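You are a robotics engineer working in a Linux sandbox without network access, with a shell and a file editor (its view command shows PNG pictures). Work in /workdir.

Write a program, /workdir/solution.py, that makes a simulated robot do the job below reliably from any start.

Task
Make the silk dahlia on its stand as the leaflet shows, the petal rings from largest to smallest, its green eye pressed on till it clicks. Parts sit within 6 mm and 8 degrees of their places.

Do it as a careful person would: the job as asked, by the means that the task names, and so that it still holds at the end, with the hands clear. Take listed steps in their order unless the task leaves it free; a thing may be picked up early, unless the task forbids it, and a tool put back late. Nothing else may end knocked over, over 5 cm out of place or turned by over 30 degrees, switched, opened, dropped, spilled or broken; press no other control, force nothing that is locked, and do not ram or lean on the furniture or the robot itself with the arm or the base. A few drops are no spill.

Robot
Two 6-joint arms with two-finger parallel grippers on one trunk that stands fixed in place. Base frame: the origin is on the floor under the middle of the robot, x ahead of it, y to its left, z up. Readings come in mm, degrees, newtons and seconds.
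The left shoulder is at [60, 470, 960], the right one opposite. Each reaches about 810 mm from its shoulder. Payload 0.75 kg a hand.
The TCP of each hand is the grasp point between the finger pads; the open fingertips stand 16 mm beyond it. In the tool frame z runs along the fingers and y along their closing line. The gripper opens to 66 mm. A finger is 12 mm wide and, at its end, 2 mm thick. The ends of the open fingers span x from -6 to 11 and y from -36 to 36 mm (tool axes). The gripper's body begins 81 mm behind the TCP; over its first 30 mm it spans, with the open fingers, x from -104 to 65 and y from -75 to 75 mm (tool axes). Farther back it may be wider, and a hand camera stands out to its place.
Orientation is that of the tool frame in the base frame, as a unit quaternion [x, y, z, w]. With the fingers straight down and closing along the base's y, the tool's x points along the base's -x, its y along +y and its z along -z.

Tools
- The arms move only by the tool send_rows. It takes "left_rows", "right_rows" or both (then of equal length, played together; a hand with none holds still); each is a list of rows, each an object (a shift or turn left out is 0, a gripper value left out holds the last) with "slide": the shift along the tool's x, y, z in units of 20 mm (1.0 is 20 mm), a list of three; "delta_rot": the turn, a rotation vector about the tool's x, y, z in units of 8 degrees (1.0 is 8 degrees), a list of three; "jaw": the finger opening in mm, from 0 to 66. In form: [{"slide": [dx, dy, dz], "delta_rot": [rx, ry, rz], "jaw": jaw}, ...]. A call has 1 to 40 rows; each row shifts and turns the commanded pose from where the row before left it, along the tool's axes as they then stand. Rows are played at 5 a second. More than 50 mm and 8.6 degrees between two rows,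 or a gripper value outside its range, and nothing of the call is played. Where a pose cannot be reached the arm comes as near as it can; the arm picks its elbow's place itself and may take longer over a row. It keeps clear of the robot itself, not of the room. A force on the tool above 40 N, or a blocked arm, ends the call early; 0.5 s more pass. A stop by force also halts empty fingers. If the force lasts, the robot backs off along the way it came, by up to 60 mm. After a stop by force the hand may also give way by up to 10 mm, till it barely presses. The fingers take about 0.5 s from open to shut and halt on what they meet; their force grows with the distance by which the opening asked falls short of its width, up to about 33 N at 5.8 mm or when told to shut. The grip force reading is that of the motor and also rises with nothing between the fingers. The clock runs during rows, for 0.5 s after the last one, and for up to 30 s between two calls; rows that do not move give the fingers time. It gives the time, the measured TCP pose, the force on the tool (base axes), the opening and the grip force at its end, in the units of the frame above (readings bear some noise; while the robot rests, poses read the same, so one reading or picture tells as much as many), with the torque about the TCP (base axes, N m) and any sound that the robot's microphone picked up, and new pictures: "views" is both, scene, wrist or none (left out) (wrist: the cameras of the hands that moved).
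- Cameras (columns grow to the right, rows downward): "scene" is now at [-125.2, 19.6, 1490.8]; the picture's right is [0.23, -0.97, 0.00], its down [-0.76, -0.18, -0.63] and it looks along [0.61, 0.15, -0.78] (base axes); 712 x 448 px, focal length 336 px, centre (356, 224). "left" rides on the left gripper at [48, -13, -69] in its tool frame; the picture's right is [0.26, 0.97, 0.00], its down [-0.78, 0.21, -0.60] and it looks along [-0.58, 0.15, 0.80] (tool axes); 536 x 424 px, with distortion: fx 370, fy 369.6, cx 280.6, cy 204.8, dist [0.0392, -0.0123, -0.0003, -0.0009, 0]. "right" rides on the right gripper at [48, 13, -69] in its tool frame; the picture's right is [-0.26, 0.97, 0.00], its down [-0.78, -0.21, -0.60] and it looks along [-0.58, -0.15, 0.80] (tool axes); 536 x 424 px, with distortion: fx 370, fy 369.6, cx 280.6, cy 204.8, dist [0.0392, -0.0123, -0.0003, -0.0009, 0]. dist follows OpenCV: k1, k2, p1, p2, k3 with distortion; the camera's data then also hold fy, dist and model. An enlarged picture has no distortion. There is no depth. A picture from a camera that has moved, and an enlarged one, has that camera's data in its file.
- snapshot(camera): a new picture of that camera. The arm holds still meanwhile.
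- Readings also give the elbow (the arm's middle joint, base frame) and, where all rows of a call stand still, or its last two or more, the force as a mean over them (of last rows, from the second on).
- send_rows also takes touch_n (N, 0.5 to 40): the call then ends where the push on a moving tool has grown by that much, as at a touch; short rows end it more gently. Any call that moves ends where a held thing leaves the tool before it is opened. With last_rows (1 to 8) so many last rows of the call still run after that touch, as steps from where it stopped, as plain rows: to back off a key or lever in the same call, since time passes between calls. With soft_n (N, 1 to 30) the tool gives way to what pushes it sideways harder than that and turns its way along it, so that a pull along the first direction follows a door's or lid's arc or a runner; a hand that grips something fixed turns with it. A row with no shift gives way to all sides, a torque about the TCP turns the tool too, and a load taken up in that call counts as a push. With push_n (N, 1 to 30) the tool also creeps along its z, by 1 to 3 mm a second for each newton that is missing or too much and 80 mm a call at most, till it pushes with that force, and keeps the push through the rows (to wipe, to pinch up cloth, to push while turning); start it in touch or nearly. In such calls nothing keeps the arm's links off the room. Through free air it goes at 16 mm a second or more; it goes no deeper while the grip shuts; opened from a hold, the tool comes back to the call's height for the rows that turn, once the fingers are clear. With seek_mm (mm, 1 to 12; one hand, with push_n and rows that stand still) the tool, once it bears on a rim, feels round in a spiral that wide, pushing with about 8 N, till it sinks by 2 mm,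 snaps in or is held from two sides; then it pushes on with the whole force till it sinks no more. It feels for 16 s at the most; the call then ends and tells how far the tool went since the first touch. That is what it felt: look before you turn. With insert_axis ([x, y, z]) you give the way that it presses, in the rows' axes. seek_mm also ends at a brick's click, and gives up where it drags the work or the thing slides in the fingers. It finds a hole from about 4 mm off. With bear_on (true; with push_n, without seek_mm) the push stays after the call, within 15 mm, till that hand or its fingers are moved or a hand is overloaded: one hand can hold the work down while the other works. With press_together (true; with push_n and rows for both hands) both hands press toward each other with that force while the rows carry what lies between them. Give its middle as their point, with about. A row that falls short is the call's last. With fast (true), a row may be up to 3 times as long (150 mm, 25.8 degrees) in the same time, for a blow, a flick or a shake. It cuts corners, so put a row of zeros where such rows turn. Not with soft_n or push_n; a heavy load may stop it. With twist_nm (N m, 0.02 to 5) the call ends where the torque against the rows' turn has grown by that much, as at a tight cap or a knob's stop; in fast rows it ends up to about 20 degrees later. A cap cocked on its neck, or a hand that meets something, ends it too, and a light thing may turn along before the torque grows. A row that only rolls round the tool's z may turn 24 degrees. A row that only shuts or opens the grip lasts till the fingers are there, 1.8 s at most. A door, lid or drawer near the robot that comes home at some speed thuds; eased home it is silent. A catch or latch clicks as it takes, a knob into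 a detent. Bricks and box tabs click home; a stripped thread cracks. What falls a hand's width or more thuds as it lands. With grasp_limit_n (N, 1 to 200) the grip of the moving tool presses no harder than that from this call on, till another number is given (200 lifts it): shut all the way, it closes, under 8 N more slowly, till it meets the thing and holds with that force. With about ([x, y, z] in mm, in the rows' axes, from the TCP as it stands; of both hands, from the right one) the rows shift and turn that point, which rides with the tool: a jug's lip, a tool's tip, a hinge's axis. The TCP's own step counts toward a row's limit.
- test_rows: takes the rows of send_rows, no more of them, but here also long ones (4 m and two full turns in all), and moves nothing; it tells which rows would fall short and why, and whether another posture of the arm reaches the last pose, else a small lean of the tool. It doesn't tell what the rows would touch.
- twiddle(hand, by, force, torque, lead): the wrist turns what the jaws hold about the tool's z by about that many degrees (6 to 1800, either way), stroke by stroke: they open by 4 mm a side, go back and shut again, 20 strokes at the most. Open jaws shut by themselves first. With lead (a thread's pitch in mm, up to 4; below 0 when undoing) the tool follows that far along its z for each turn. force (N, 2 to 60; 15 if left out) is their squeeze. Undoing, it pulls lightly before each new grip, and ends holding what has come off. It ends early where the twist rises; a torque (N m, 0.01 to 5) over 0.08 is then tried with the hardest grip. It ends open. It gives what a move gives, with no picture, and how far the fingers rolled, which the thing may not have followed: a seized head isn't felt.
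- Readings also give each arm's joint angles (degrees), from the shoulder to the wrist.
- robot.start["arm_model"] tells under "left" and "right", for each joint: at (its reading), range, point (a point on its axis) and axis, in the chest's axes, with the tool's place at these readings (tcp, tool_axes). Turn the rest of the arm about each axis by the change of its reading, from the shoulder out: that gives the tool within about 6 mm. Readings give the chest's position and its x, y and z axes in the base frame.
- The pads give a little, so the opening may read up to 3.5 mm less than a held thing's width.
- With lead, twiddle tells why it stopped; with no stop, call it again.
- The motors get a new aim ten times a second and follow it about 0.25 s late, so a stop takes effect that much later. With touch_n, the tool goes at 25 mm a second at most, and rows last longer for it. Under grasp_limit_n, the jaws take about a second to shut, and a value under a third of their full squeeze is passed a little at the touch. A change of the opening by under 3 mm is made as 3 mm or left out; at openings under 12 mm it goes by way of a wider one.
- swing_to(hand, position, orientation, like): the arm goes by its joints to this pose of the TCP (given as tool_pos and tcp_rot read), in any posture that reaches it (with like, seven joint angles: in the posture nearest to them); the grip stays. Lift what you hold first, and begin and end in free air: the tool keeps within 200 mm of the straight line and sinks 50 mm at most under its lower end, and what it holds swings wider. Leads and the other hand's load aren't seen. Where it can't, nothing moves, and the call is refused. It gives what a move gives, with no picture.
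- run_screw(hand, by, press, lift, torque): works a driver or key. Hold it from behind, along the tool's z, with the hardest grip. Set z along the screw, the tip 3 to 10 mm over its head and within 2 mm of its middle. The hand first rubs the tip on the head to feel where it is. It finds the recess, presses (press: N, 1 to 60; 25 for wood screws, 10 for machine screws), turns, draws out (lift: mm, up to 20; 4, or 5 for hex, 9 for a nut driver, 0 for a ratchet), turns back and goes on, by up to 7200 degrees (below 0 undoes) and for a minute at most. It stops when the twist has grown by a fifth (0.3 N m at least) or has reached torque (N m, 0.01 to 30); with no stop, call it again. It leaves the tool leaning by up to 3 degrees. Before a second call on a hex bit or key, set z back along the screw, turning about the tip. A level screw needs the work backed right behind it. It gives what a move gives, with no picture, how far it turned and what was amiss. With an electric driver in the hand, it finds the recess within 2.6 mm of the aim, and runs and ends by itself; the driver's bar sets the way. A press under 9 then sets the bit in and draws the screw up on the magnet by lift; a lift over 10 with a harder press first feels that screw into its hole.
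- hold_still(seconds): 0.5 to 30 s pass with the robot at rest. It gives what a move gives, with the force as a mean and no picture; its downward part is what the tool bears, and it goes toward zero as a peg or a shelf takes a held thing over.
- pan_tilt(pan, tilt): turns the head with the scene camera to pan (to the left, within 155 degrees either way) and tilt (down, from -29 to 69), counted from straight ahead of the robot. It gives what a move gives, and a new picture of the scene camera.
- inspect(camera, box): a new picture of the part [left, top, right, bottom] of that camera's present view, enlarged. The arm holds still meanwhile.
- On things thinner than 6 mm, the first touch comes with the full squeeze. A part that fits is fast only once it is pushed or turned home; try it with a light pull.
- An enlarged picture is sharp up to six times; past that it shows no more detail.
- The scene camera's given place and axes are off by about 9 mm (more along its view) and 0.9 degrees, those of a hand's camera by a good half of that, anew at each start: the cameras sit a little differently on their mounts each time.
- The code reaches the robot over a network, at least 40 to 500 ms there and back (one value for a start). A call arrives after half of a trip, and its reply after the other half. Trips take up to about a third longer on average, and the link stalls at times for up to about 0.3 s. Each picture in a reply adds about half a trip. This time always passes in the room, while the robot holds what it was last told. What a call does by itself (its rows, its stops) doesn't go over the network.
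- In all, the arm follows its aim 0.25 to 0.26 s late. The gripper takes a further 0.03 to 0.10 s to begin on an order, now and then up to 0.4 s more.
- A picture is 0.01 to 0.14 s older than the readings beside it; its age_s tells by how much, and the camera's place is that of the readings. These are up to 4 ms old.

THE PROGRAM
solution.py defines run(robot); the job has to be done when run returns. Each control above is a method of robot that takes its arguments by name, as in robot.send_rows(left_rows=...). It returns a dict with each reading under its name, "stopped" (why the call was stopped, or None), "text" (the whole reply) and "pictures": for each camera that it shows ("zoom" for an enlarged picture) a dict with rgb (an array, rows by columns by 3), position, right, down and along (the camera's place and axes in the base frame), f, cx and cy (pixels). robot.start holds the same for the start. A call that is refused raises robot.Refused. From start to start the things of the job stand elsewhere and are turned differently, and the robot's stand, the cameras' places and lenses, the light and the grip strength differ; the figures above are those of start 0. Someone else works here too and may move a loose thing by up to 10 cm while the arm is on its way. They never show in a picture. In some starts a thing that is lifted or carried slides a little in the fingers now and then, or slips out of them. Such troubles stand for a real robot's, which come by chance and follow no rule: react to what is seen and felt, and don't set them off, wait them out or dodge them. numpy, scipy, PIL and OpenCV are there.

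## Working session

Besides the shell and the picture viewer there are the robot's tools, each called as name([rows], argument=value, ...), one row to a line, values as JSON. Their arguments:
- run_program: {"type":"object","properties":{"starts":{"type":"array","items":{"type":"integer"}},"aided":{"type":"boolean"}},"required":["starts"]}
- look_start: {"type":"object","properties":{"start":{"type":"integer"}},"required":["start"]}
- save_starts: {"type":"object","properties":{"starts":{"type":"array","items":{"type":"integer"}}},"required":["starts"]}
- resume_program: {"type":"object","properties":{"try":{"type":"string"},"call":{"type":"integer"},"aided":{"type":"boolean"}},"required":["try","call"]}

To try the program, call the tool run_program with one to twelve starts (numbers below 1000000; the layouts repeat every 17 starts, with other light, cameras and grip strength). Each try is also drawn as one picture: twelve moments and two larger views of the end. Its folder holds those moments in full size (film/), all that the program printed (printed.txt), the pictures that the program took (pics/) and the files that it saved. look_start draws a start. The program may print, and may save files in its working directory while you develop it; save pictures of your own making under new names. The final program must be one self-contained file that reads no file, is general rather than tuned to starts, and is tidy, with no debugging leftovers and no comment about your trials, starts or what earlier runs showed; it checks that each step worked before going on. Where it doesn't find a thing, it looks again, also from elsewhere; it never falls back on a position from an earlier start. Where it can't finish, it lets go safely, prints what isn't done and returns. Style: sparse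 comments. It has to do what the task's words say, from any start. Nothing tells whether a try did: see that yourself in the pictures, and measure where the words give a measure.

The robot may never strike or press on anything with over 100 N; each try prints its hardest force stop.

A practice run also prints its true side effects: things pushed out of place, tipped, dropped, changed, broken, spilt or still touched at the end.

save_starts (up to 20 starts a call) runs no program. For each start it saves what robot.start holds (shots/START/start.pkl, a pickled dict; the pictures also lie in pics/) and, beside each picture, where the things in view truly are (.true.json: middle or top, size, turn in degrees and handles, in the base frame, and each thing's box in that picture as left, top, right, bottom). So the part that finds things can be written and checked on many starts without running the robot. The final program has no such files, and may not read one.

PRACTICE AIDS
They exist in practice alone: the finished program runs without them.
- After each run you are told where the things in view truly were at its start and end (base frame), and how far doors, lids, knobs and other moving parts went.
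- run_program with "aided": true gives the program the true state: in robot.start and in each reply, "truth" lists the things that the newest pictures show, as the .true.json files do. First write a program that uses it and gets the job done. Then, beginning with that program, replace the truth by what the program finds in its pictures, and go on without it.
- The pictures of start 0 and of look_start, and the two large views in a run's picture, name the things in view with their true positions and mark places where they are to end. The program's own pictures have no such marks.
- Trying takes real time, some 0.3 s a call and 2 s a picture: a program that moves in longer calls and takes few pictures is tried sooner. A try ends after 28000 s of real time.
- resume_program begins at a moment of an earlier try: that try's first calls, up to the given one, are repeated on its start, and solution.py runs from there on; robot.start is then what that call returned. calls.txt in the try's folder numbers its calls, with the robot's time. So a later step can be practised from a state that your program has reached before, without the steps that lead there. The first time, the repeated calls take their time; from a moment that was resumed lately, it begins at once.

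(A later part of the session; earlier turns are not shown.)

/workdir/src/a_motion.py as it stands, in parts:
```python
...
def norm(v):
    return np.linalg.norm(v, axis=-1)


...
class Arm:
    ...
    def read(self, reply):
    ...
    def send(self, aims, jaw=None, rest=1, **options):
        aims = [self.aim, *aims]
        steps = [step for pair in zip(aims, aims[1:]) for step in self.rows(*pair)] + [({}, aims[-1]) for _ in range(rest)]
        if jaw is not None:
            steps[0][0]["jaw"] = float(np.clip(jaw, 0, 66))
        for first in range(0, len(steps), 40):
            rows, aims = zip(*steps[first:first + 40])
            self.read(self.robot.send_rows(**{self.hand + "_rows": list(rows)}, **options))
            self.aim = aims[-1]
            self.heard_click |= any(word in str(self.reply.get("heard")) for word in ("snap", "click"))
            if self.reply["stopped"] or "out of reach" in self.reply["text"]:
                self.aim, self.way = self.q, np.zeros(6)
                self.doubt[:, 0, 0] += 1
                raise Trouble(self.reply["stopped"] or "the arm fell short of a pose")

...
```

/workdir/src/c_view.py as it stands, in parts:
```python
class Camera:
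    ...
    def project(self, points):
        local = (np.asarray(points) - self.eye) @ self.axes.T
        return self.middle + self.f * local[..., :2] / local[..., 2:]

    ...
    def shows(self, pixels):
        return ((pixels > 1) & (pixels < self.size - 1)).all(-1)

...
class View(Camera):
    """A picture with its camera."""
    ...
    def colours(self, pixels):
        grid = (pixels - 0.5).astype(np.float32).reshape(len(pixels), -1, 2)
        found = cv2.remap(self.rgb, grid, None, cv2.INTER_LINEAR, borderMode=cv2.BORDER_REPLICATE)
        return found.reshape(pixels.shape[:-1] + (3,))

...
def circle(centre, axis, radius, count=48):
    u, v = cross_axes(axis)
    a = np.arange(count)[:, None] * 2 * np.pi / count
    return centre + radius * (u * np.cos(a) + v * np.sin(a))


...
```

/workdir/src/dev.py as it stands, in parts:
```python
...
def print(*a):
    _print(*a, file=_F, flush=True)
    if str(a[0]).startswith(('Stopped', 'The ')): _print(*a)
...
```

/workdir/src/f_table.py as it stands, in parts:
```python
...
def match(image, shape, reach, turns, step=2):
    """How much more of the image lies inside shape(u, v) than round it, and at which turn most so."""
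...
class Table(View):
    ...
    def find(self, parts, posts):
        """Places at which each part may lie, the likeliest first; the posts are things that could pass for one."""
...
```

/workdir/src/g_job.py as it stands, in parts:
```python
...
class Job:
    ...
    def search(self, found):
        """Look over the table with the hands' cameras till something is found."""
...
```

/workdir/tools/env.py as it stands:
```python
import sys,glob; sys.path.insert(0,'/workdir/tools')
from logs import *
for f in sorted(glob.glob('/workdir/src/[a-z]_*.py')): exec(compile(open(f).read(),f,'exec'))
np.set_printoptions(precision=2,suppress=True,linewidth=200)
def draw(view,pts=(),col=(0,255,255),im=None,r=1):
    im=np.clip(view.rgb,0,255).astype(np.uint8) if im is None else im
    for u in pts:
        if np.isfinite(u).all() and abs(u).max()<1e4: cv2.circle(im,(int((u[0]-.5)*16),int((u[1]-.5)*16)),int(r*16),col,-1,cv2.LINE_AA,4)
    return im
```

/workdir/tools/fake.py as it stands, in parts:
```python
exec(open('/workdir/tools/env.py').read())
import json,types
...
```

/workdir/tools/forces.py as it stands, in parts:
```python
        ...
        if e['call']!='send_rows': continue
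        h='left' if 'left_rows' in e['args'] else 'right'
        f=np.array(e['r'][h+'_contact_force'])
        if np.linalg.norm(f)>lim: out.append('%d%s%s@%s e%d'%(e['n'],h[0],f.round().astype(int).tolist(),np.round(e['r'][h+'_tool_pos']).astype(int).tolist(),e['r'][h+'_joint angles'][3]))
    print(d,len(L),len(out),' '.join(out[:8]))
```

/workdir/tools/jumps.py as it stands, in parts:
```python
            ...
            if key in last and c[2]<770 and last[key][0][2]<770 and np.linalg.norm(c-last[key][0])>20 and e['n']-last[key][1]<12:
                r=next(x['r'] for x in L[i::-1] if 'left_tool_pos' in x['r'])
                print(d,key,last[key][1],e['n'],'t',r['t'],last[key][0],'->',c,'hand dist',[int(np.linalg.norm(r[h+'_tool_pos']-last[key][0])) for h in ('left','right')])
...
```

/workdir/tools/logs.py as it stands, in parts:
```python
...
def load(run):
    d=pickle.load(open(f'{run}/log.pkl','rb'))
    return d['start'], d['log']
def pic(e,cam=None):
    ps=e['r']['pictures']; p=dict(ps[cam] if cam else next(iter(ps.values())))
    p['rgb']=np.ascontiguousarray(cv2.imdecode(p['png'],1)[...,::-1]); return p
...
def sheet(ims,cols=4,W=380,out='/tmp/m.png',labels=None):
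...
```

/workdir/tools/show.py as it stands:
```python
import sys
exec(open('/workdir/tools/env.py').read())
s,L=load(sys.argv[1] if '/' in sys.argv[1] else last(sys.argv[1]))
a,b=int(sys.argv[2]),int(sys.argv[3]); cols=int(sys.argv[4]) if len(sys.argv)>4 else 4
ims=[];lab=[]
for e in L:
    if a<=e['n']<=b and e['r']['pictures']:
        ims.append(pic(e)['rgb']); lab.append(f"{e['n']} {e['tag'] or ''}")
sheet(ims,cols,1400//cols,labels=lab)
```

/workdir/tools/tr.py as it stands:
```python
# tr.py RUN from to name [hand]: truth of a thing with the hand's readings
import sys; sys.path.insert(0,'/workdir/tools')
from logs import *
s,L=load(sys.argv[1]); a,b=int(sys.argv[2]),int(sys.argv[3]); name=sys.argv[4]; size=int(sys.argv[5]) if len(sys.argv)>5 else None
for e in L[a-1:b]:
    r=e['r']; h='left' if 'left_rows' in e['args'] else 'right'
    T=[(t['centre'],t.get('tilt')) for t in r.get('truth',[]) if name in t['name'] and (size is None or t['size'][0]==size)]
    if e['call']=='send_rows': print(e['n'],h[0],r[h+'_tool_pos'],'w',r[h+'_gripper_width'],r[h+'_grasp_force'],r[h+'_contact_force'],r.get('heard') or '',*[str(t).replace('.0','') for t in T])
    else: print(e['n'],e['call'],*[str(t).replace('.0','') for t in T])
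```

```bash
cd /workdir && for s in 85 89 92; do echo "-- $s"; ls runs/046_start$s; tail -3 runs/046_start$s/notes.txt; tail -3 runs/046_start$s/printed.txt; tail -2 runs/046_start$s/calls.txt; done 2>&1 | cut -c1-200; echo; sed -n '/set_stem/,$p' runs/046_start87/notes.txt | cut -c1-150 | head -30; python3 - <<'E'
exec(open('/workdir/tools/env.py').read())
s,L=load('runs/046_start87')
for e in L[143:149]+L[168:176]:
    r=e['r']
    if e['call']=='send_rows':
        h='left' if 'left_rows' in e['args'] else 'right'
        print(e['n'],h,len(e['args'][h+'_rows']),r[h+'_tool_pos'],r[h+'_joint angles'],r['text'][:260].replace('\n',' ') if 'reach' in r['text'] else '')
E
```

```text
-- 85
notes.txt
pics
printed.txt
solution.py
  [72] calibrated left 110 mm ring 11 [-0.    0.2   0.22  1.33 -1.57 -2.9 ] scatter 0.15
tip left [ 2.95 -0.36 17.57] 0.552
== calibrate ['right']
tail: cannot open 'runs/046_start85/calls.txt' for reading: No such file or directory
-- 89
notes.txt
pics
printed.txt
solution.py
  [45] calibrated left 82 mm ring 11 [-0.    0.07  0.3   1.78 -0.29  1.42] scatter 0.12
tip left [ 3.17 -0.16 17.52] 0.6215139442231076
== calibrate ['right']
tail: cannot open 'runs/046_start89/calls.txt' for reading: No such file or directory
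-- 92
notes.txt
pics
printed.txt
solution.py
  [45] calibrated left 110 mm ring 11 [0.   0.21 0.03 1.04 0.38 2.16] scatter 0.17
tip left [ 2.64  0.04 17.64] 0.611764705882353
== calibrate ['right']
tail: cannot open 'runs/046_start92/calls.txt' for reading: No such file or directory

== set_stem []
  [135] stem [ 0.27 -0.14 -0.71]
  [137]    sight stem's tip [ 557.51 -351.22  925.58] share 0.80
  [137] stem in hand [18.8  -0.62 -1.89] 4.0
  [139] stem in hand [18.73 -0.44 -1.84] 3.7
  [141] stem in hand [18.82 -0.31 -2.05] 3.7
  [144]    sight stand's hole [481.2   21.07 778.48] share 0.70
  [147] TROUBLE the arm fell short of a pose
  [163] leaflet [ 719.96    9.98   66.   1005.  ]
  [163] SURVEY stem None None
  [164] stem in hand [18.32 -0.25 -2.57] 3.7
  [166] stem in hand [17.89 -0.44 -1.86] 3.7
  [172] TROUBLE the arm fell short of a pose
  [175] TROUBLE the arm fell short of a pose
  [178] TROUBLE the arm fell short of a pose
  [181] TROUBLE the arm fell short of a pose
  [184] TROUBLE the arm fell short of a pose
  [187] TROUBLE the arm fell short of a pose
  [190] TROUBLE the arm fell short of a pose
Stopped, as the arm fell short of a pose. Not in place: stem, first leaf collar, second leaf collar, calyx, 124 mm ring, 110 mm ring, 96 mm ring, 82 m
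The right hand could not be put away: the arm fell short of a pose
The left hand could not be put away: the arm fell short of a pose
END calls 192 cpu 91
146 left 40 [489.0, 168.2, 1070.6] [49.9, 10.7, 0.0, 91.4, -56.9, 52.9, -6.3] 
147 left 26 [482.7, 162.5, 1078.1] [51.2, 9.1, 0.0, 94.3, -62.4, 50.7, -11.2] t: 258.2 left_tool_pos: [482.7, 162.5, 1078.1] left_tcp_rot: [0.628, 0.594, 0.37, 0.339] left_contact_force: [3.6, -3.9, 0.8] left_wrist_torque: [-0.01, 0.08, 0.06] left_gripper_width: 59.5 left_grasp_force: 0.0 left_joint angles: [51.2, 9.1, 0.0, 94.3, -62.4,
148 left 2 [482.5, 162.6, 1077.7] [51.2, 9.1, 0.0, 94.4, -62.4, 50.7, -11.2] 
149 left 2 [482.4, 162.6, 1077.8] [51.2, 9.1, 0.0, 94.4, -62.4, 50.7, -11.2] 
171 left 40 [473.4, 150.9, 1077.2] [52.9, 9.4, 0.0, 93.5, -60.9, 51.7, -8.4] 
172 left 25 [473.4, 151.0, 1077.2] [52.9, 9.4, 0.0, 93.6, -61.1, 51.6, -8.4] t: 317.4 left_tool_pos: [473.4, 151.0, 1077.2] left_tcp_rot: [0.617, 0.611, 0.352, 0.349] left_contact_force: [3.1, -4.3, 1.3] left_wrist_torque: [0.0, 0.04, 0.1] left_gripper_width: 59.5 left_grasp_force: 0.1 left_joint angles: [52.9, 9.4, 0.0, 93.6, -61.1, 5
173 left 2 [473.3, 151.1, 1077.2] [52.9, 9.3, 0.0, 93.7, -61.1, 51.6, -8.4] 
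174 left 2 [473.2, 151.2, 1077.2] [52.9, 9.3, 0.0, 93.7, -61.1, 51.6, -8.4] 
175 left 6 [471.2, 149.0, 1077.2] [53.2, 9.3, 0.0, 93.7, -61.2, 51.6, -8.4] t: 320.8 left_tool_pos: [471.2, 149.0, 1077.2] left_tcp_rot: [0.62, 0.608, 0.352, 0.35] left_contact_force: [2.7, -4.6, 0.9] left_wrist_torque: [-0.07, 0.01, -0.04] left_gripper_width: 59.5 left_grasp_force: 0.1 left_joint angles: [53.2, 9.3, 0.0, 93.7, -61.2,
176 left 2 [471.2, 149.2, 1077.4] [53.2, 9.3, 0.0, 93.8, -61.2, 51.6, -8.4] 
```

```bash
cd /workdir && free -g | head -2; ls -l --time-style=full-iso runs/046_start*/notes.txt | awk '{print $7,$9}'; ls -l --time-style=full-iso runs/046_start{85,89,92}/pics | awk '{print $7,$9}' | sed -n '3p;$p';  python3 - <<'E'
exec(open('/workdir/tools/env.py').read())
s,L=load('runs/046_start87')
for e in [L[145],L[146],L[174]]:
    r=e['r']; t=r['text']; import re
    print(e['n'],[l for l in t.split('\n') if not re.match(r'(left|right)_|chest|head|t:',l)])
    print(r['right_tool_pos'],r['right_joint angles'],r['right_elbow'],r['left_elbow'])
for e in L[140:147]:
    r=e['r']; print(e['n'],e['call'],r.get('left_tool_pos'),r.get('left_joint angles'))
E
```

```text
               total        used        free      shared  buff/cache   available
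Mem:               3           0           3           0           0           3
22:22:47.746282782 runs/046_start85/notes.txt
22:37:59.238241848 runs/046_start87/notes.txt
22:49:10.054211722 runs/046_start88/notes.txt
22:22:29.690283593 runs/046_start89/notes.txt
22:47:43.838215594 runs/046_start90/notes.txt
22:54:17.338197923 runs/046_start91/notes.txt
22:22:31.266283522 runs/046_start92/notes.txt
22:47:24.038216484 runs/046_start93/notes.txt
22:49:43.238210232 runs/046_start94/notes.txt
22:47:27.666216321 runs/046_start96/notes.txt
22:48:31.050213474 runs/046_start97/notes.txt
22:46:44.570218256 runs/046_start98/notes.txt
00:00:00.000000000 000_left.json
00:00:00.000000000 097_zoom.png
146 ["left joints allow a turn about the tool's z of: [170.0, -180.0]"]
[471.2, 23.1, 980.9] [61.6, 47.4, 0.0, 42.6, -42.6, 70.0, -110.0] [184.0, -240.1, 1119.1] [134.2, 382.8, 1244.2]
147 ['left hand out of reach, approached as far as the arm can: row 2 (row 2: the arm would meet the other arm; short by 4.0 mm and 4.0 degrees)', "left joints allow a turn about the tool's z of: [0.0, -180.0]"]
[471.3, 23.1, 981.1] [61.6, 47.4, 0.0, 42.6, -42.6, 70.0, -110.0] [184.0, -240.1, 1119.1] [127.0, 387.0, 1246.9]
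175 ['left hand out of reach, approached as far as the arm can: row 1 (row 1: the arm would meet the other arm; short by 16.0 mm and 2.0 degrees)', "left joints allow a turn about the tool's z of: [0.0, -180.0]"]
[470.1, 26.6, 978.4] [61.8, 47.8, 0.0, 42.5, -42.8, 69.5, -109.8] [184.0, -238.9, 1117.0] [124.0, 383.9, 1246.1]
141 inspect None None
142 send_rows [530.6, 99.0, 908.9] [22.9, 52.8, 0.0, 49.5, 53.6, 79.8, 80.0]
143 inspect None None
144 inspect None None
145 inspect None None
146 send_rows [489.0, 168.2, 1070.6] [49.9, 10.7, 0.0, 91.4, -56.9, 52.9, -6.3]
147 send_rows [482.7, 162.5, 1078.1] [51.2, 9.1, 0.0, 94.3, -62.4, 50.7, -11.2]
```

View /workdir/runs/046_start87/film/11_340s.png

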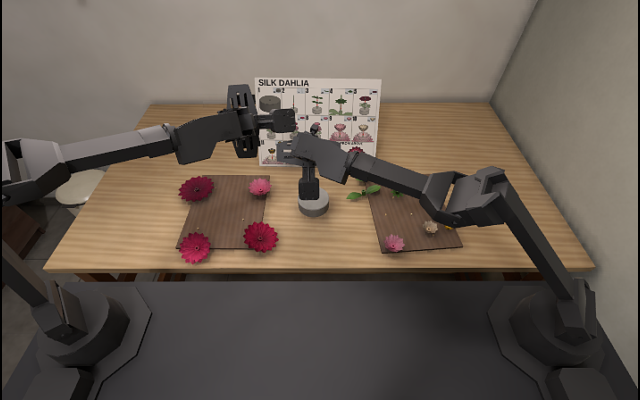

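```bash
cd /workdir && sed -n '/put_on \[.stamen/,$p' runs/046_start91/notes.txt | cut -c1-150 | head -48; python3 tools/tr.py runs/046_start91 680 687 crown | cut -c1-160;  python3 tools/tr.py runs/046_start91 735 740 crown | cut -c1-160; python3 tools/show.py runs/046_start91 733 752 4
```

```text
== put_on ['stamen crown']
  [629]    view [0. 0. 0.] tilt 0 0 mark 0.00
  [632]    view [ 4.84 26.91 20.14] tilt 47 47 mark 0.00
  [635]    view [ 14.38 -12.21 -10.1 ] tilt 22 22 mark 0.00
  [638]    view [0. 0. 0.] tilt 0 0 mark 0.00
  [641]    view [ 14.88   1.73 -45.43] tilt 41 41 mark 0.00
  [644]    view [-32.44  -0.73  21.13] tilt 44 44 mark 0.00
  [647]    view [-26.5   -1.24  10.67] tilt 33 33 mark 0.00
  [647] TROUBLE the stamen crown is not where it was seen
  [662] SURVEY stamen crown [ 596.98 -385.41  757.  ] [ 595.03 -288.57  757.  ]
  [667]    view [-4.5  -3.42  1.09] tilt 0 22 mark 1.00
  [670]    view [-4.14 -3.55  1.02] tilt 1 57 mark 0.98
  [681] at [-0.85 -1.    1.31] up -1.6 [-5.2 -3.1  2. ] tilt 0 lean 39
  [683] in hand [ 3.66  0.05 17.98] moved 2.7 turned 1.0 lean 39.6 side 0.0 seen 40.0 -0.0 mark 0.91 27.7
  [685] in hand [ 3.73  0.08 17.83] moved 0.2 turned 0.0 lean 39.6 side 0.0 seen 40.0 -0.1 mark 0.87 27.7
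  [686] HEARD thud
  [686] STOP stopped in row 27 (right hand): the held thing left the tool; the commanded pose is now the measured one
  [686] TROUBLE stopped in row 27 (right hand): the held thing left the tool; the commanded pose is now the measured one
  [701] SURVEY stamen crown None None
  [703] top stamen crown dz -7.9 miss 0.1 share 0.52
  [709] top stamen crown dz -8.1 miss 0.1 share 0.65
  [715] top stamen crown dz -8.1 miss 0.3 share 0.55
  [721] top stamen crown dz -7.9 miss 0.1 share 0.66
  [732] SURVEY stamen crown None None
  [732] NOTE search [600.  90. 740.]
  [741]    view [0. 0. 0.] tilt 0 0 mark 0.00
  [744]    view [-4.55 -8.02 14.85] tilt 18 18 mark 0.00
  [747]    view [ 0.15 -8.45 -4.22] tilt 36 79 mark 0.16
  [750]    view [-14.68  15.63 -18.53] tilt 31 31 mark 0.00
  [753]    view [0. 0. 0.] tilt 0 0 mark 0.00
  [756]    view [0. 0. 0.] tilt 0 0 mark 0.00
  [759]    view [0. 0. 0.] tilt 0 0 mark 0.00
  [759] TROUBLE the stamen crown is not where it was seen
  [774] SURVEY stamen crown [616.95 -58.   757.  ] None
  [776] top stamen crown dz 4.0 miss 2.7 share 0.47
  [782] top stamen crown dz -17.7 miss 1.7 share 0.48
  [788] top stamen crown dz -9.0 miss 0.2 share 0.41
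  [794] top stamen crown dz 3.2 miss 3.4 share 0.58
  [805] SURVEY stamen crown None None
  [805] NOTE search [600.  90. 740.]
  [814]    view [ 1.16 -6.08  7.63] tilt 51 51 mark 0.00
  [817]    view [-20.27  -8.26  52.96] tilt 44 81 mark 0.14
  [820]    view [0. 0. 0.] tilt 0 0 mark 0.00
  [823]    view [-4.59 -7.05 13.46] tilt 42 112 mark 0.18
  [826]    view [  0.23 -16.68  21.71] tilt 26 26 mark 0.00
  [829]    view [0. 0. 0.] tilt 0 0 mark 0.00
  [832]    view [-1.54 -6.52 14.96] tilt 50 50 mark 0.00
  [832] TROUBLE the stamen crown is not where it was seen
680 r [582.6, -287.8, 773.2] w 42.2 0.1 [-5.8, -3.5, 1.1]  ([589, -296, 755], 0)
681 r [584.4, -286.2, 772.7] w 42.2 0.1 [-5.2, -3.1, 2.0]  ([589, -296, 755], 0)
682 r [585.0, -285.6, 772.6] w 27.7 9.0 [-4.3, -3.0, 1.6]  ([591, -297, 755], 1)
683 inspect ([591, -297, 755], 1)
684 r [583.7, -284.9, 798.3] w 27.7 9.1 [6.7, 3.8, -2.7]  ([590, -296, 780], 1)
685 inspect ([590, -296, 780], 1)
686 r [497.3, -130.2, 960.3] w 0.0 9.0 [1.4, 1.0, -0.6] thud ([612, -66, 754], 90)
687 l [266.3, 460.8, 1095.8] w 59.8 0.1 [-0.5, -0.1, 0.1]  ([612, -66, 754], 90)
735 l [267.1, 465.2, 1095.2] w 59.8 0.1 [3.0, -0.4, 2.4]  ([612, -66, 754], 90)
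736 r [438.8, -38.0, 984.3] w 60.0 0.1 [-6.9, -4.7, -2.2]  ([612, -66, 754], 90)
737 inspect ([612, -66, 754], 90)
738 inspect ([612, -66, 754], 90)
739 r [606.6, -92.9, 845.9] w 60.0 0.1 [0.5, 1.0, 1.7]  ([612, -66, 754], 90)
740 inspect ([612, -66, 754], 90)
```

View /tmp/m.png

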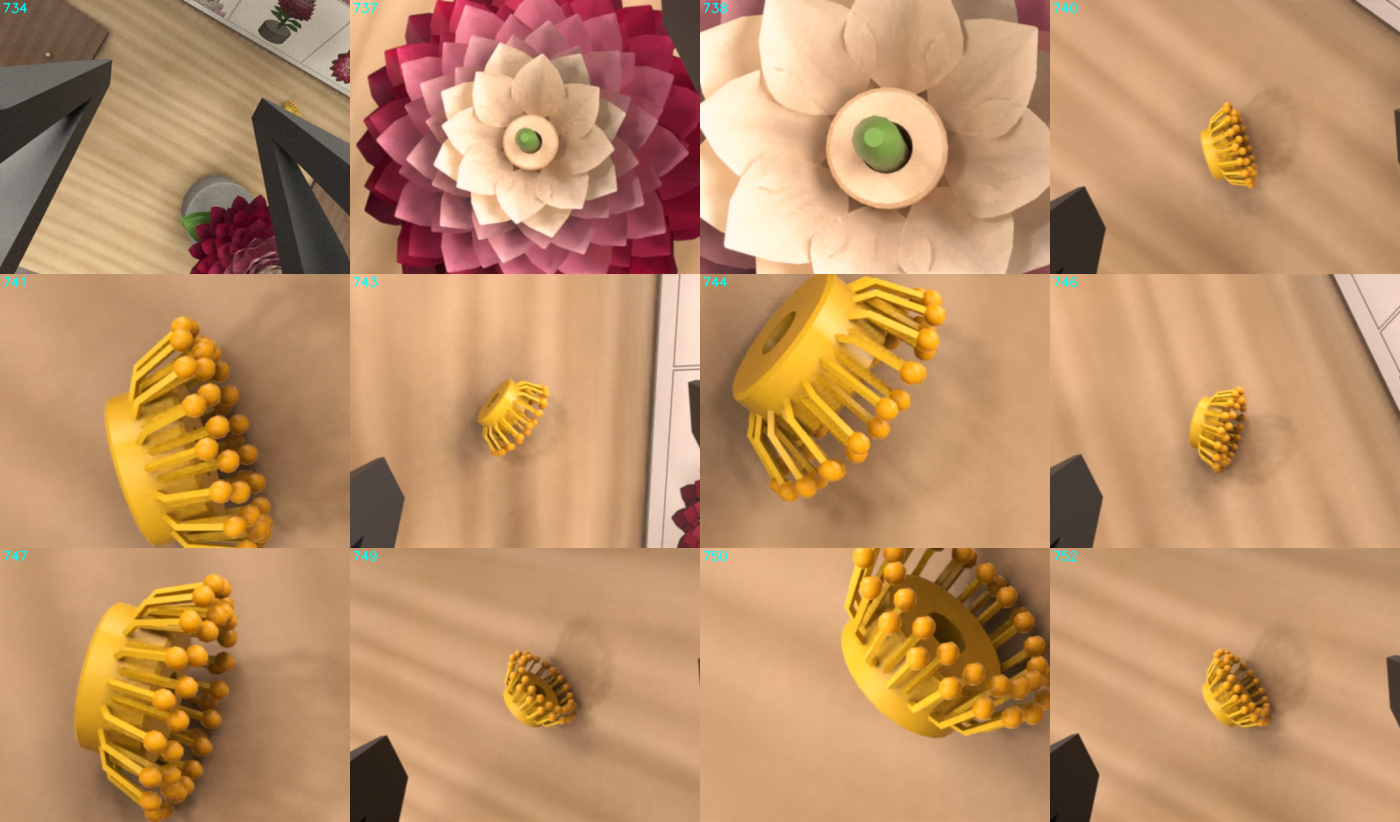

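```bash
cd /workdir && cat > tools/drops.py <<'E'
exec(open('/workdir/tools/env.py').read())
import re,os
tot=0
for run in sorted(glob.glob('runs/0*')):
    if run<'runs/'+sys.argv[1] or not os.path.exists(run+'/log.pkl'): continue
    tot+=1
    txt=open(run+'/notes.txt').read() if os.path.exists(run+'/notes.txt') else open(run+'/printed.txt').read()
    if not re.search('left the tool|thud|not in the fingers',txt): continue
    s,L=load(run)
    for i,e in enumerate(L):
        if 'left the tool' in str(e['r'].get('stopped')) or 'thud' in str(e['r'].get('heard')):
            h='left' if 'left_rows' in e['args'] else 'right'
            cur=re.findall(r"== (.*)",txt[:txt.find('[%d]'%e['n'])])[-1:]
            key=lambda t:(t['name'],t['size'][0])
            before={key(t):t for k in range(max(i-6,0),i) for t in L[k]['r'].get('truth',[])}
            after={key(t):t for k in range(i+25 if i+25<len(L) else len(L)-1,i,-1) for t in L[k]['r'].get('truth',[])}
            ch=[(k,before[k]['centre'],after[k]['centre'],after[k].get('tilt')) for k in after if k in before and norm(np.subtract(after[k]['centre'],before[k]['centre']))>15 and ('collar' not in k[0] or 'collar' in str(cur))]
            print(run[5:],e['n'],cur,len(e['args'].get(h+'_rows',[])),e['r'][h+'_tool_pos'],str(ch).replace('.0',''))
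print(tot)
E
python3 tools/drops.py 025 | cut -c1-260
```

```text
035_start9 224 ['eye'] 4 [448.0, -12.9, 978.1] [(('flower eye', 16), [459, -10, 928], [452, 25, 787], 180)]
036_start9 234 ['eye'] 2 [458.4, -28.6, 913.1] [(('flower eye', 16), [457, -10, 930], [565, -49, 747], 180)]
038_start2 758 ["put_on ['48 mm ring']"] 15 [504.5, -25.3, 961.6] [(('dahlia stem', 13), [487, 20, 869], [321, 48, 776], 67), (('dahlia calyx', 48), [487, 20, 878], [325, 56, 779], 67), (('petal ring', 124), [486, 21, 890], [332, 72, 788], 57), (('petal ring',
040_start23 702 ["put_on ['eye']"] 6 [382.5, -17.8, 995.2] [(('dahlia stem', 13), [435, -47, 870], [581, 9, 804], 108), (('dahlia calyx', 48), [435, -46, 879], [588, 3, 801], 108), (('petal ring', 124), [435, -46, 891], [597, -5, 797], 113), (('petal ring', 11
042_start34 396 ["put_on ['124 mm ring']"] 40 [631.1, 337.6, 997.4] [(('petal ring', 124), [634, 404, 778], [657, 354, 756], 8)]
043_start62 385 ["put_on ['124 mm ring']"] 20 [597.5, 430.5, 877.2] [(('petal ring', 124), [601, 440, 777], [599, 446, 753], 15)]
043_start62 468 ["put_on ['110 mm ring']"] 37 [402.4, 302.7, 895.2] [(('petal ring', 110), [389, 308, 785], [384, 309, 758], 0)]
044_start78 453 ["put_on ['96 mm ring']"] 34 [419.6, 456.9, 937.0] [(('petal ring', 96), [341, 506, 789], [397, 473, 760], 0)]
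044_start78 769 ["put_on ['eye']"] 40 [470.6, -399.4, 1110.3] [(('dahlia stem', 13), [466, 88, 869], [786, -168, 777], 66), (('dahlia calyx', 48), [465, 87, 878], [783, -176, 781], 66), (('petal ring', 124), [465, 87, 890], [778, -188, 787], 57), (('petal ring
044_start86 763 ["put_on ['eye']"] 8 [412.7, -38.9, 948.6] []
045_start70 467 ["put_on ['110 mm ring']"] 2 [487.9, 25.5, 934.9] [(('petal ring', 110), [488, 23, 934], [486, 22, 870], 1)]
046_start91 686 ["put_on ['stamen crown']"] 39 [497.3, -130.2, 960.3] [(('stamen crown', 30), [590, -296, 780], [612, -66, 754], 90)]
72
```

```bash
cd /workdir && cat runs/04[3-6]*/notes.txt | grep -E "\] top " | sed -E 's/.*\] top (.*) dz (.*) miss (.*) share (.*)/\1|\2|\3|\4/' | python3 -c "
import sys,collections,numpy as np
D=collections.defaultdict(list)
for l in sys.stdin:
    a=l.strip().split('|'); D[a[0]].append(list(map(float,a[1:])))
np.set_printoptions(precision=2,suppress=True,linewidth=200)
for k,v in D.items():
    v=np.array(v); ok=(v[:,0]>-4.5)&(v[:,0]<7)&(v[:,1]<2)
    print(k,len(v),ok.sum(),'dz',np.percentile(v[ok,0],[0,50,100]),'miss',np.percentile(v[ok,1],[50,90,100]),'share',np.percentile(v[ok,2],[0,10,50]))
"
cat > /tmp/size.py <<'E'
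exec(open('/workdir/tools/env.py').read())
D=[]
for run in sorted(glob.glob('runs/046*/log.pkl')):
    s,L=load(run[:-8])
    for e in L:
        if isinstance(e['tag'],tuple): D.append((run[5:-8],e['n'],e['tag'],e['cam'],e['r']['pictures']))
pickle.dump(D,open('/workdir/sizes.pkl','wb')); print(len(D))
ims=[pic(dict(r=dict(pictures=d[4])))['rgb'] for d in D]
sheet(ims[:40],8,180,labels=[f'{d[0][9:]} {d[2][1]}' for d in D])
E
python3 /tmp/size.py
```

```text
first leaf collar 24 24 dz [-1.9   1.45  3.2 ] miss [0.2 0.4 0.7] share [0.54 0.66 0.74]
second leaf collar 24 24 dz [-1.9  0.5  3. ] miss [0.3  0.57 0.8 ] share [0.51 0.57 0.73]
calyx 25 24 dz [-1.7   1.95  4.1 ] miss [0.3  0.57 0.8 ] share [0.48 0.5  0.78]
124 mm ring 27 24 dz [-0.9  1.6  4.2] miss [0.2 0.4 0.6] share [0.55 0.78 0.82]
110 mm ring 53 24 dz [-1.2   1.05  3.2 ] miss [0.2  0.47 0.6 ] share [0.42 0.46 0.83]
96 mm ring 25 23 dz [-1.4  0.7  2.4] miss [0.1  0.48 0.5 ] share [0.45 0.53 0.8 ]
82 mm ring 23 22 dz [-1.9   0.75  2.6 ] miss [0.1 0.4 1.9] share [0.46 0.5  0.78]
62 mm ring 22 22 dz [-0.6   1.35  3.  ] miss [0.15 0.49 0.6 ] share [0.7  0.75 0.79]
48 mm ring 22 22 dz [0.1  1.45 2.8 ] miss [0.15 0.39 0.7 ] share [0.73 0.74 0.78]
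stamen crown 45 21 dz [-0.1  1.3  2.8] miss [0.1 0.4 0.6] share [0.75 0.77 0.8 ]
eye 23 20 dz [-3.5 -0.5  0.8] miss [0.2 1.1 1.2] share [0.72 0.78 0.88]
40
```

View /tmp/m.png

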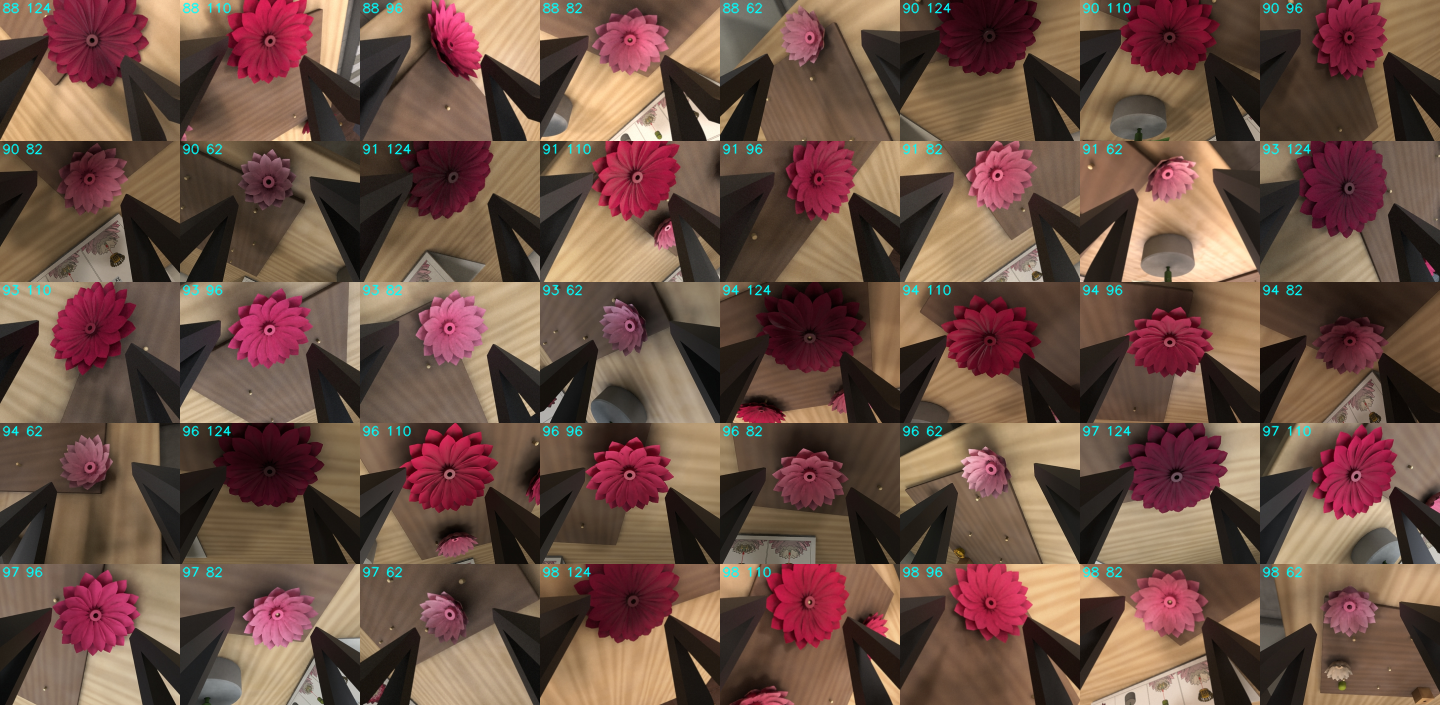

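```bash
cd /workdir && cat > /tmp/size2.py <<'E'
exec(open('/workdir/tools/env.py').read())
D=pickle.load(open('sizes.pkl','rb'))
def petal_reach(view, centre, axis):
    radii = np.arange(15, 80)
    pixels = view.project(centre + circle(0, axis, 1, 96)[:, None] * radii[:, None])
    red, green, blue = np.moveaxis(view.colours(pixels), -1, 0)
    pink = (red + blue - 2 * green) / (red + green + blue + 10)
    ends = np.argmax(pink < 0.6 * np.percentile(pink[:, 5], 25) , 1)
    seen = view.shows(pixels[np.arange(96), ends]) & (ends > 0)
    return radii[ends[seen]]
R={}
for run,n,tag,cam,p in D:
    v=View(pic(dict(r=dict(pictures=p)))); v.eye,v.axes=cam; _,size,rim,top,axis=tag
    out=[]
    for sz,rm in ((124,3),(110,11),(96,15),(82,17),(62,19)):
        e=petal_reach(v,top+axis*rm*0.7,axis); out.append(2*np.percentile(e,70)/sz)
    R.setdefault(size,[]).append(out)
for k,v in R.items(): print(k); print(np.array(v).T)
E
python3 /tmp/size2.py
```

```text
124
[[0.92 0.92 0.9  0.92 0.92 0.91 0.9  0.92]
 [0.98 0.96 0.93 1.   0.97 0.96 0.98 0.96]
 [1.1  1.08 1.02 1.12 1.1  1.08 1.08 1.06]
 [1.27 1.27 1.17 1.31 1.24 1.24 1.27 1.24]
 [1.68 1.65 1.52 1.71 1.61 1.61 1.65 1.6 ]]
110
[[0.89 0.87 0.89 0.87 0.85 0.88 0.89 0.89]
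 [0.93 0.93 0.93 0.93 0.91 0.94 0.93 0.93]
 [1.04 1.04 1.04 1.04 1.02 1.04 1.04 1.06]
 [1.2  1.2  1.2  1.2  1.2  1.22 1.2  1.22]
 [1.58 1.55 1.55 1.58 1.55 1.58 1.58 1.58]]
96
[[0.89 0.81 0.84 0.81 0.81 0.81 0.77 0.79]
 [0.87 0.85 0.84 0.84 0.84 0.84 0.84 0.84]
 [0.94 0.94 0.94 0.94 0.92 0.94 0.94 0.94]
 [1.1  1.1  1.1  1.1  1.07 1.09 1.1  1.07]
 [1.45 1.42 1.44 1.42 1.42 1.42 1.42 1.42]]
82
[[0.7  0.7  0.73 0.68 0.72 0.71 0.71 0.69]
 [0.73 0.73 0.74 0.72 0.74 0.75 0.75 0.73]
 [0.81 0.8  0.81 0.79 0.81 0.81 0.81 0.81]
 [0.93 0.93 0.93 0.93 0.93 0.93 0.93 0.93]
 [1.23 1.23 1.23 1.23 1.23 1.23 1.23 1.23]]
62
[[0.57 0.5  0.6  0.56 0.55 0.56 0.56 0.55]
 [0.58 0.55 0.6  0.57 0.56 0.56 0.58 0.56]
 [0.62 0.6  0.62 0.62 0.62 0.62 0.62 0.62]
 [0.71 0.71 0.71 0.71 0.71 0.71 0.73 0.71]
 [0.94 0.94 0.94 0.94 0.94 0.9  0.94 0.94]]
```

```bash
cd /workdir && cat >> /tmp/size2.py <<'E'
print('---')
V=[]
for run,n,tag,cam,p in D:
    v=View(pic(dict(r=dict(pictures=p)))); v.eye,v.axes=cam; V.append((v,tag))
rings=((124,3),(110,11),(96,15),(82,17),(62,19))
for k,c in ((0.7,0),(1,-3),(1,-6),(0.5,0),(0.5,-4),(0,0)):
  E={(i,sz):petal_reach(v,t[3]+t[4]*(rm*k+c),t[4]) for i,(v,t) in enumerate(V) for sz,rm in rings if sz>=t[1]}
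  for pc in (50,70,85,93):
    own=[[2*np.percentile(E[i,sz],pc)/sz for i,(v,t) in enumerate(V) if t[1]==sz] for sz,_ in rings]
    oth=[[2*np.percentile(E[i,sz],pc)/sz for i,(v,t) in enumerate(V) if t[1]<sz] for sz,_ in rings[:-1]]
    print(k,c,pc,np.array([min(o) for o in own]),np.array([max(o) for o in oth]))
E
python3 /tmp/size2.py | sed -n '/---/,$p'
```

```text
---
0.7 0 50 [0.87 0.87 0.9  0.9  0.9 ] [0.85 0.82 0.79 0.68]
0.7 0 70 [0.9  0.91 0.92 0.93 0.9 ] [0.89 0.87 0.81 0.73]
0.7 0 85 [0.93 0.95 0.96 0.95 0.94] [1.05 1.   0.85 0.76]
0.7 0 93 [0.94 0.96 0.98 0.98 1.  ] [1.15 1.03 0.9  0.79]
1 -3 50 [0.9  0.87 0.88 0.88 0.87] [0.87 0.82 0.77 0.68]
1 -3 70 [0.94 0.91 0.92 0.9  0.9 ] [0.92 0.87 0.79 0.71]
1 -3 85 [0.95 0.93 0.94 0.95 0.94] [1.12 0.98 0.83 0.73]
1 -3 93 [0.96 0.96 0.96 0.98 0.95] [1.21 1.02 0.88 0.76]
1 -6 50 [0.92 0.89 0.9  0.9  0.9 ] [0.92 0.82 0.79 0.68]
1 -6 70 [0.95 0.93 0.94 0.93 0.9 ] [0.97 0.95 0.83 0.73]
1 -6 85 [0.98 0.95 0.96 0.98 0.96] [1.09 1.09 0.88 0.78]
1 -6 93 [1. 1. 1. 1. 1.] [1.19 1.14 0.92 0.83]
0.5 0 50 [0.87 0.89 0.89 0.91 0.9 ] [0.85 0.82 0.79 0.71]
0.5 0 70 [0.92 0.93 0.95 0.95 0.94] [0.91 0.95 0.85 0.78]
0.5 0 85 [0.94 0.95 0.98 1.   1.  ] [1.08 1.07 0.9  0.85]
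0.5 0 93 [0.94 0.98 1.02 1.03 1.01] [1.17 1.13 0.94 0.88]
0.5 -4 50 [0.9  0.92 0.9  0.93 0.89] [0.9  0.85 0.81 0.71]
0.5 -4 70 [0.95 0.96 0.98 1.   0.97] [0.96 1.03 0.91 0.85]
0.5 -4 85 [0.98 1.02 1.04 1.05 1.03] [1.11 1.22 0.98 0.95]
0.5 -4 93 [0.98 1.03 1.07 1.11 1.03] [1.23 1.32 1.02 0.98]
0 0 50 [0.9  0.93 0.9  0.94 0.92] [0.87 0.85 0.83 0.73]
0 0 70 [0.94 0.98 1.04 1.07 1.  ] [0.92 1.04 0.98 0.94]
0 0 85 [0.95 1.04 1.1  1.12 1.06] [1.12 1.26 1.04 1.07]
0 0 93 [0.96 1.05 1.12 1.18 1.1 ] [1.21 1.36 1.1  1.17]
```

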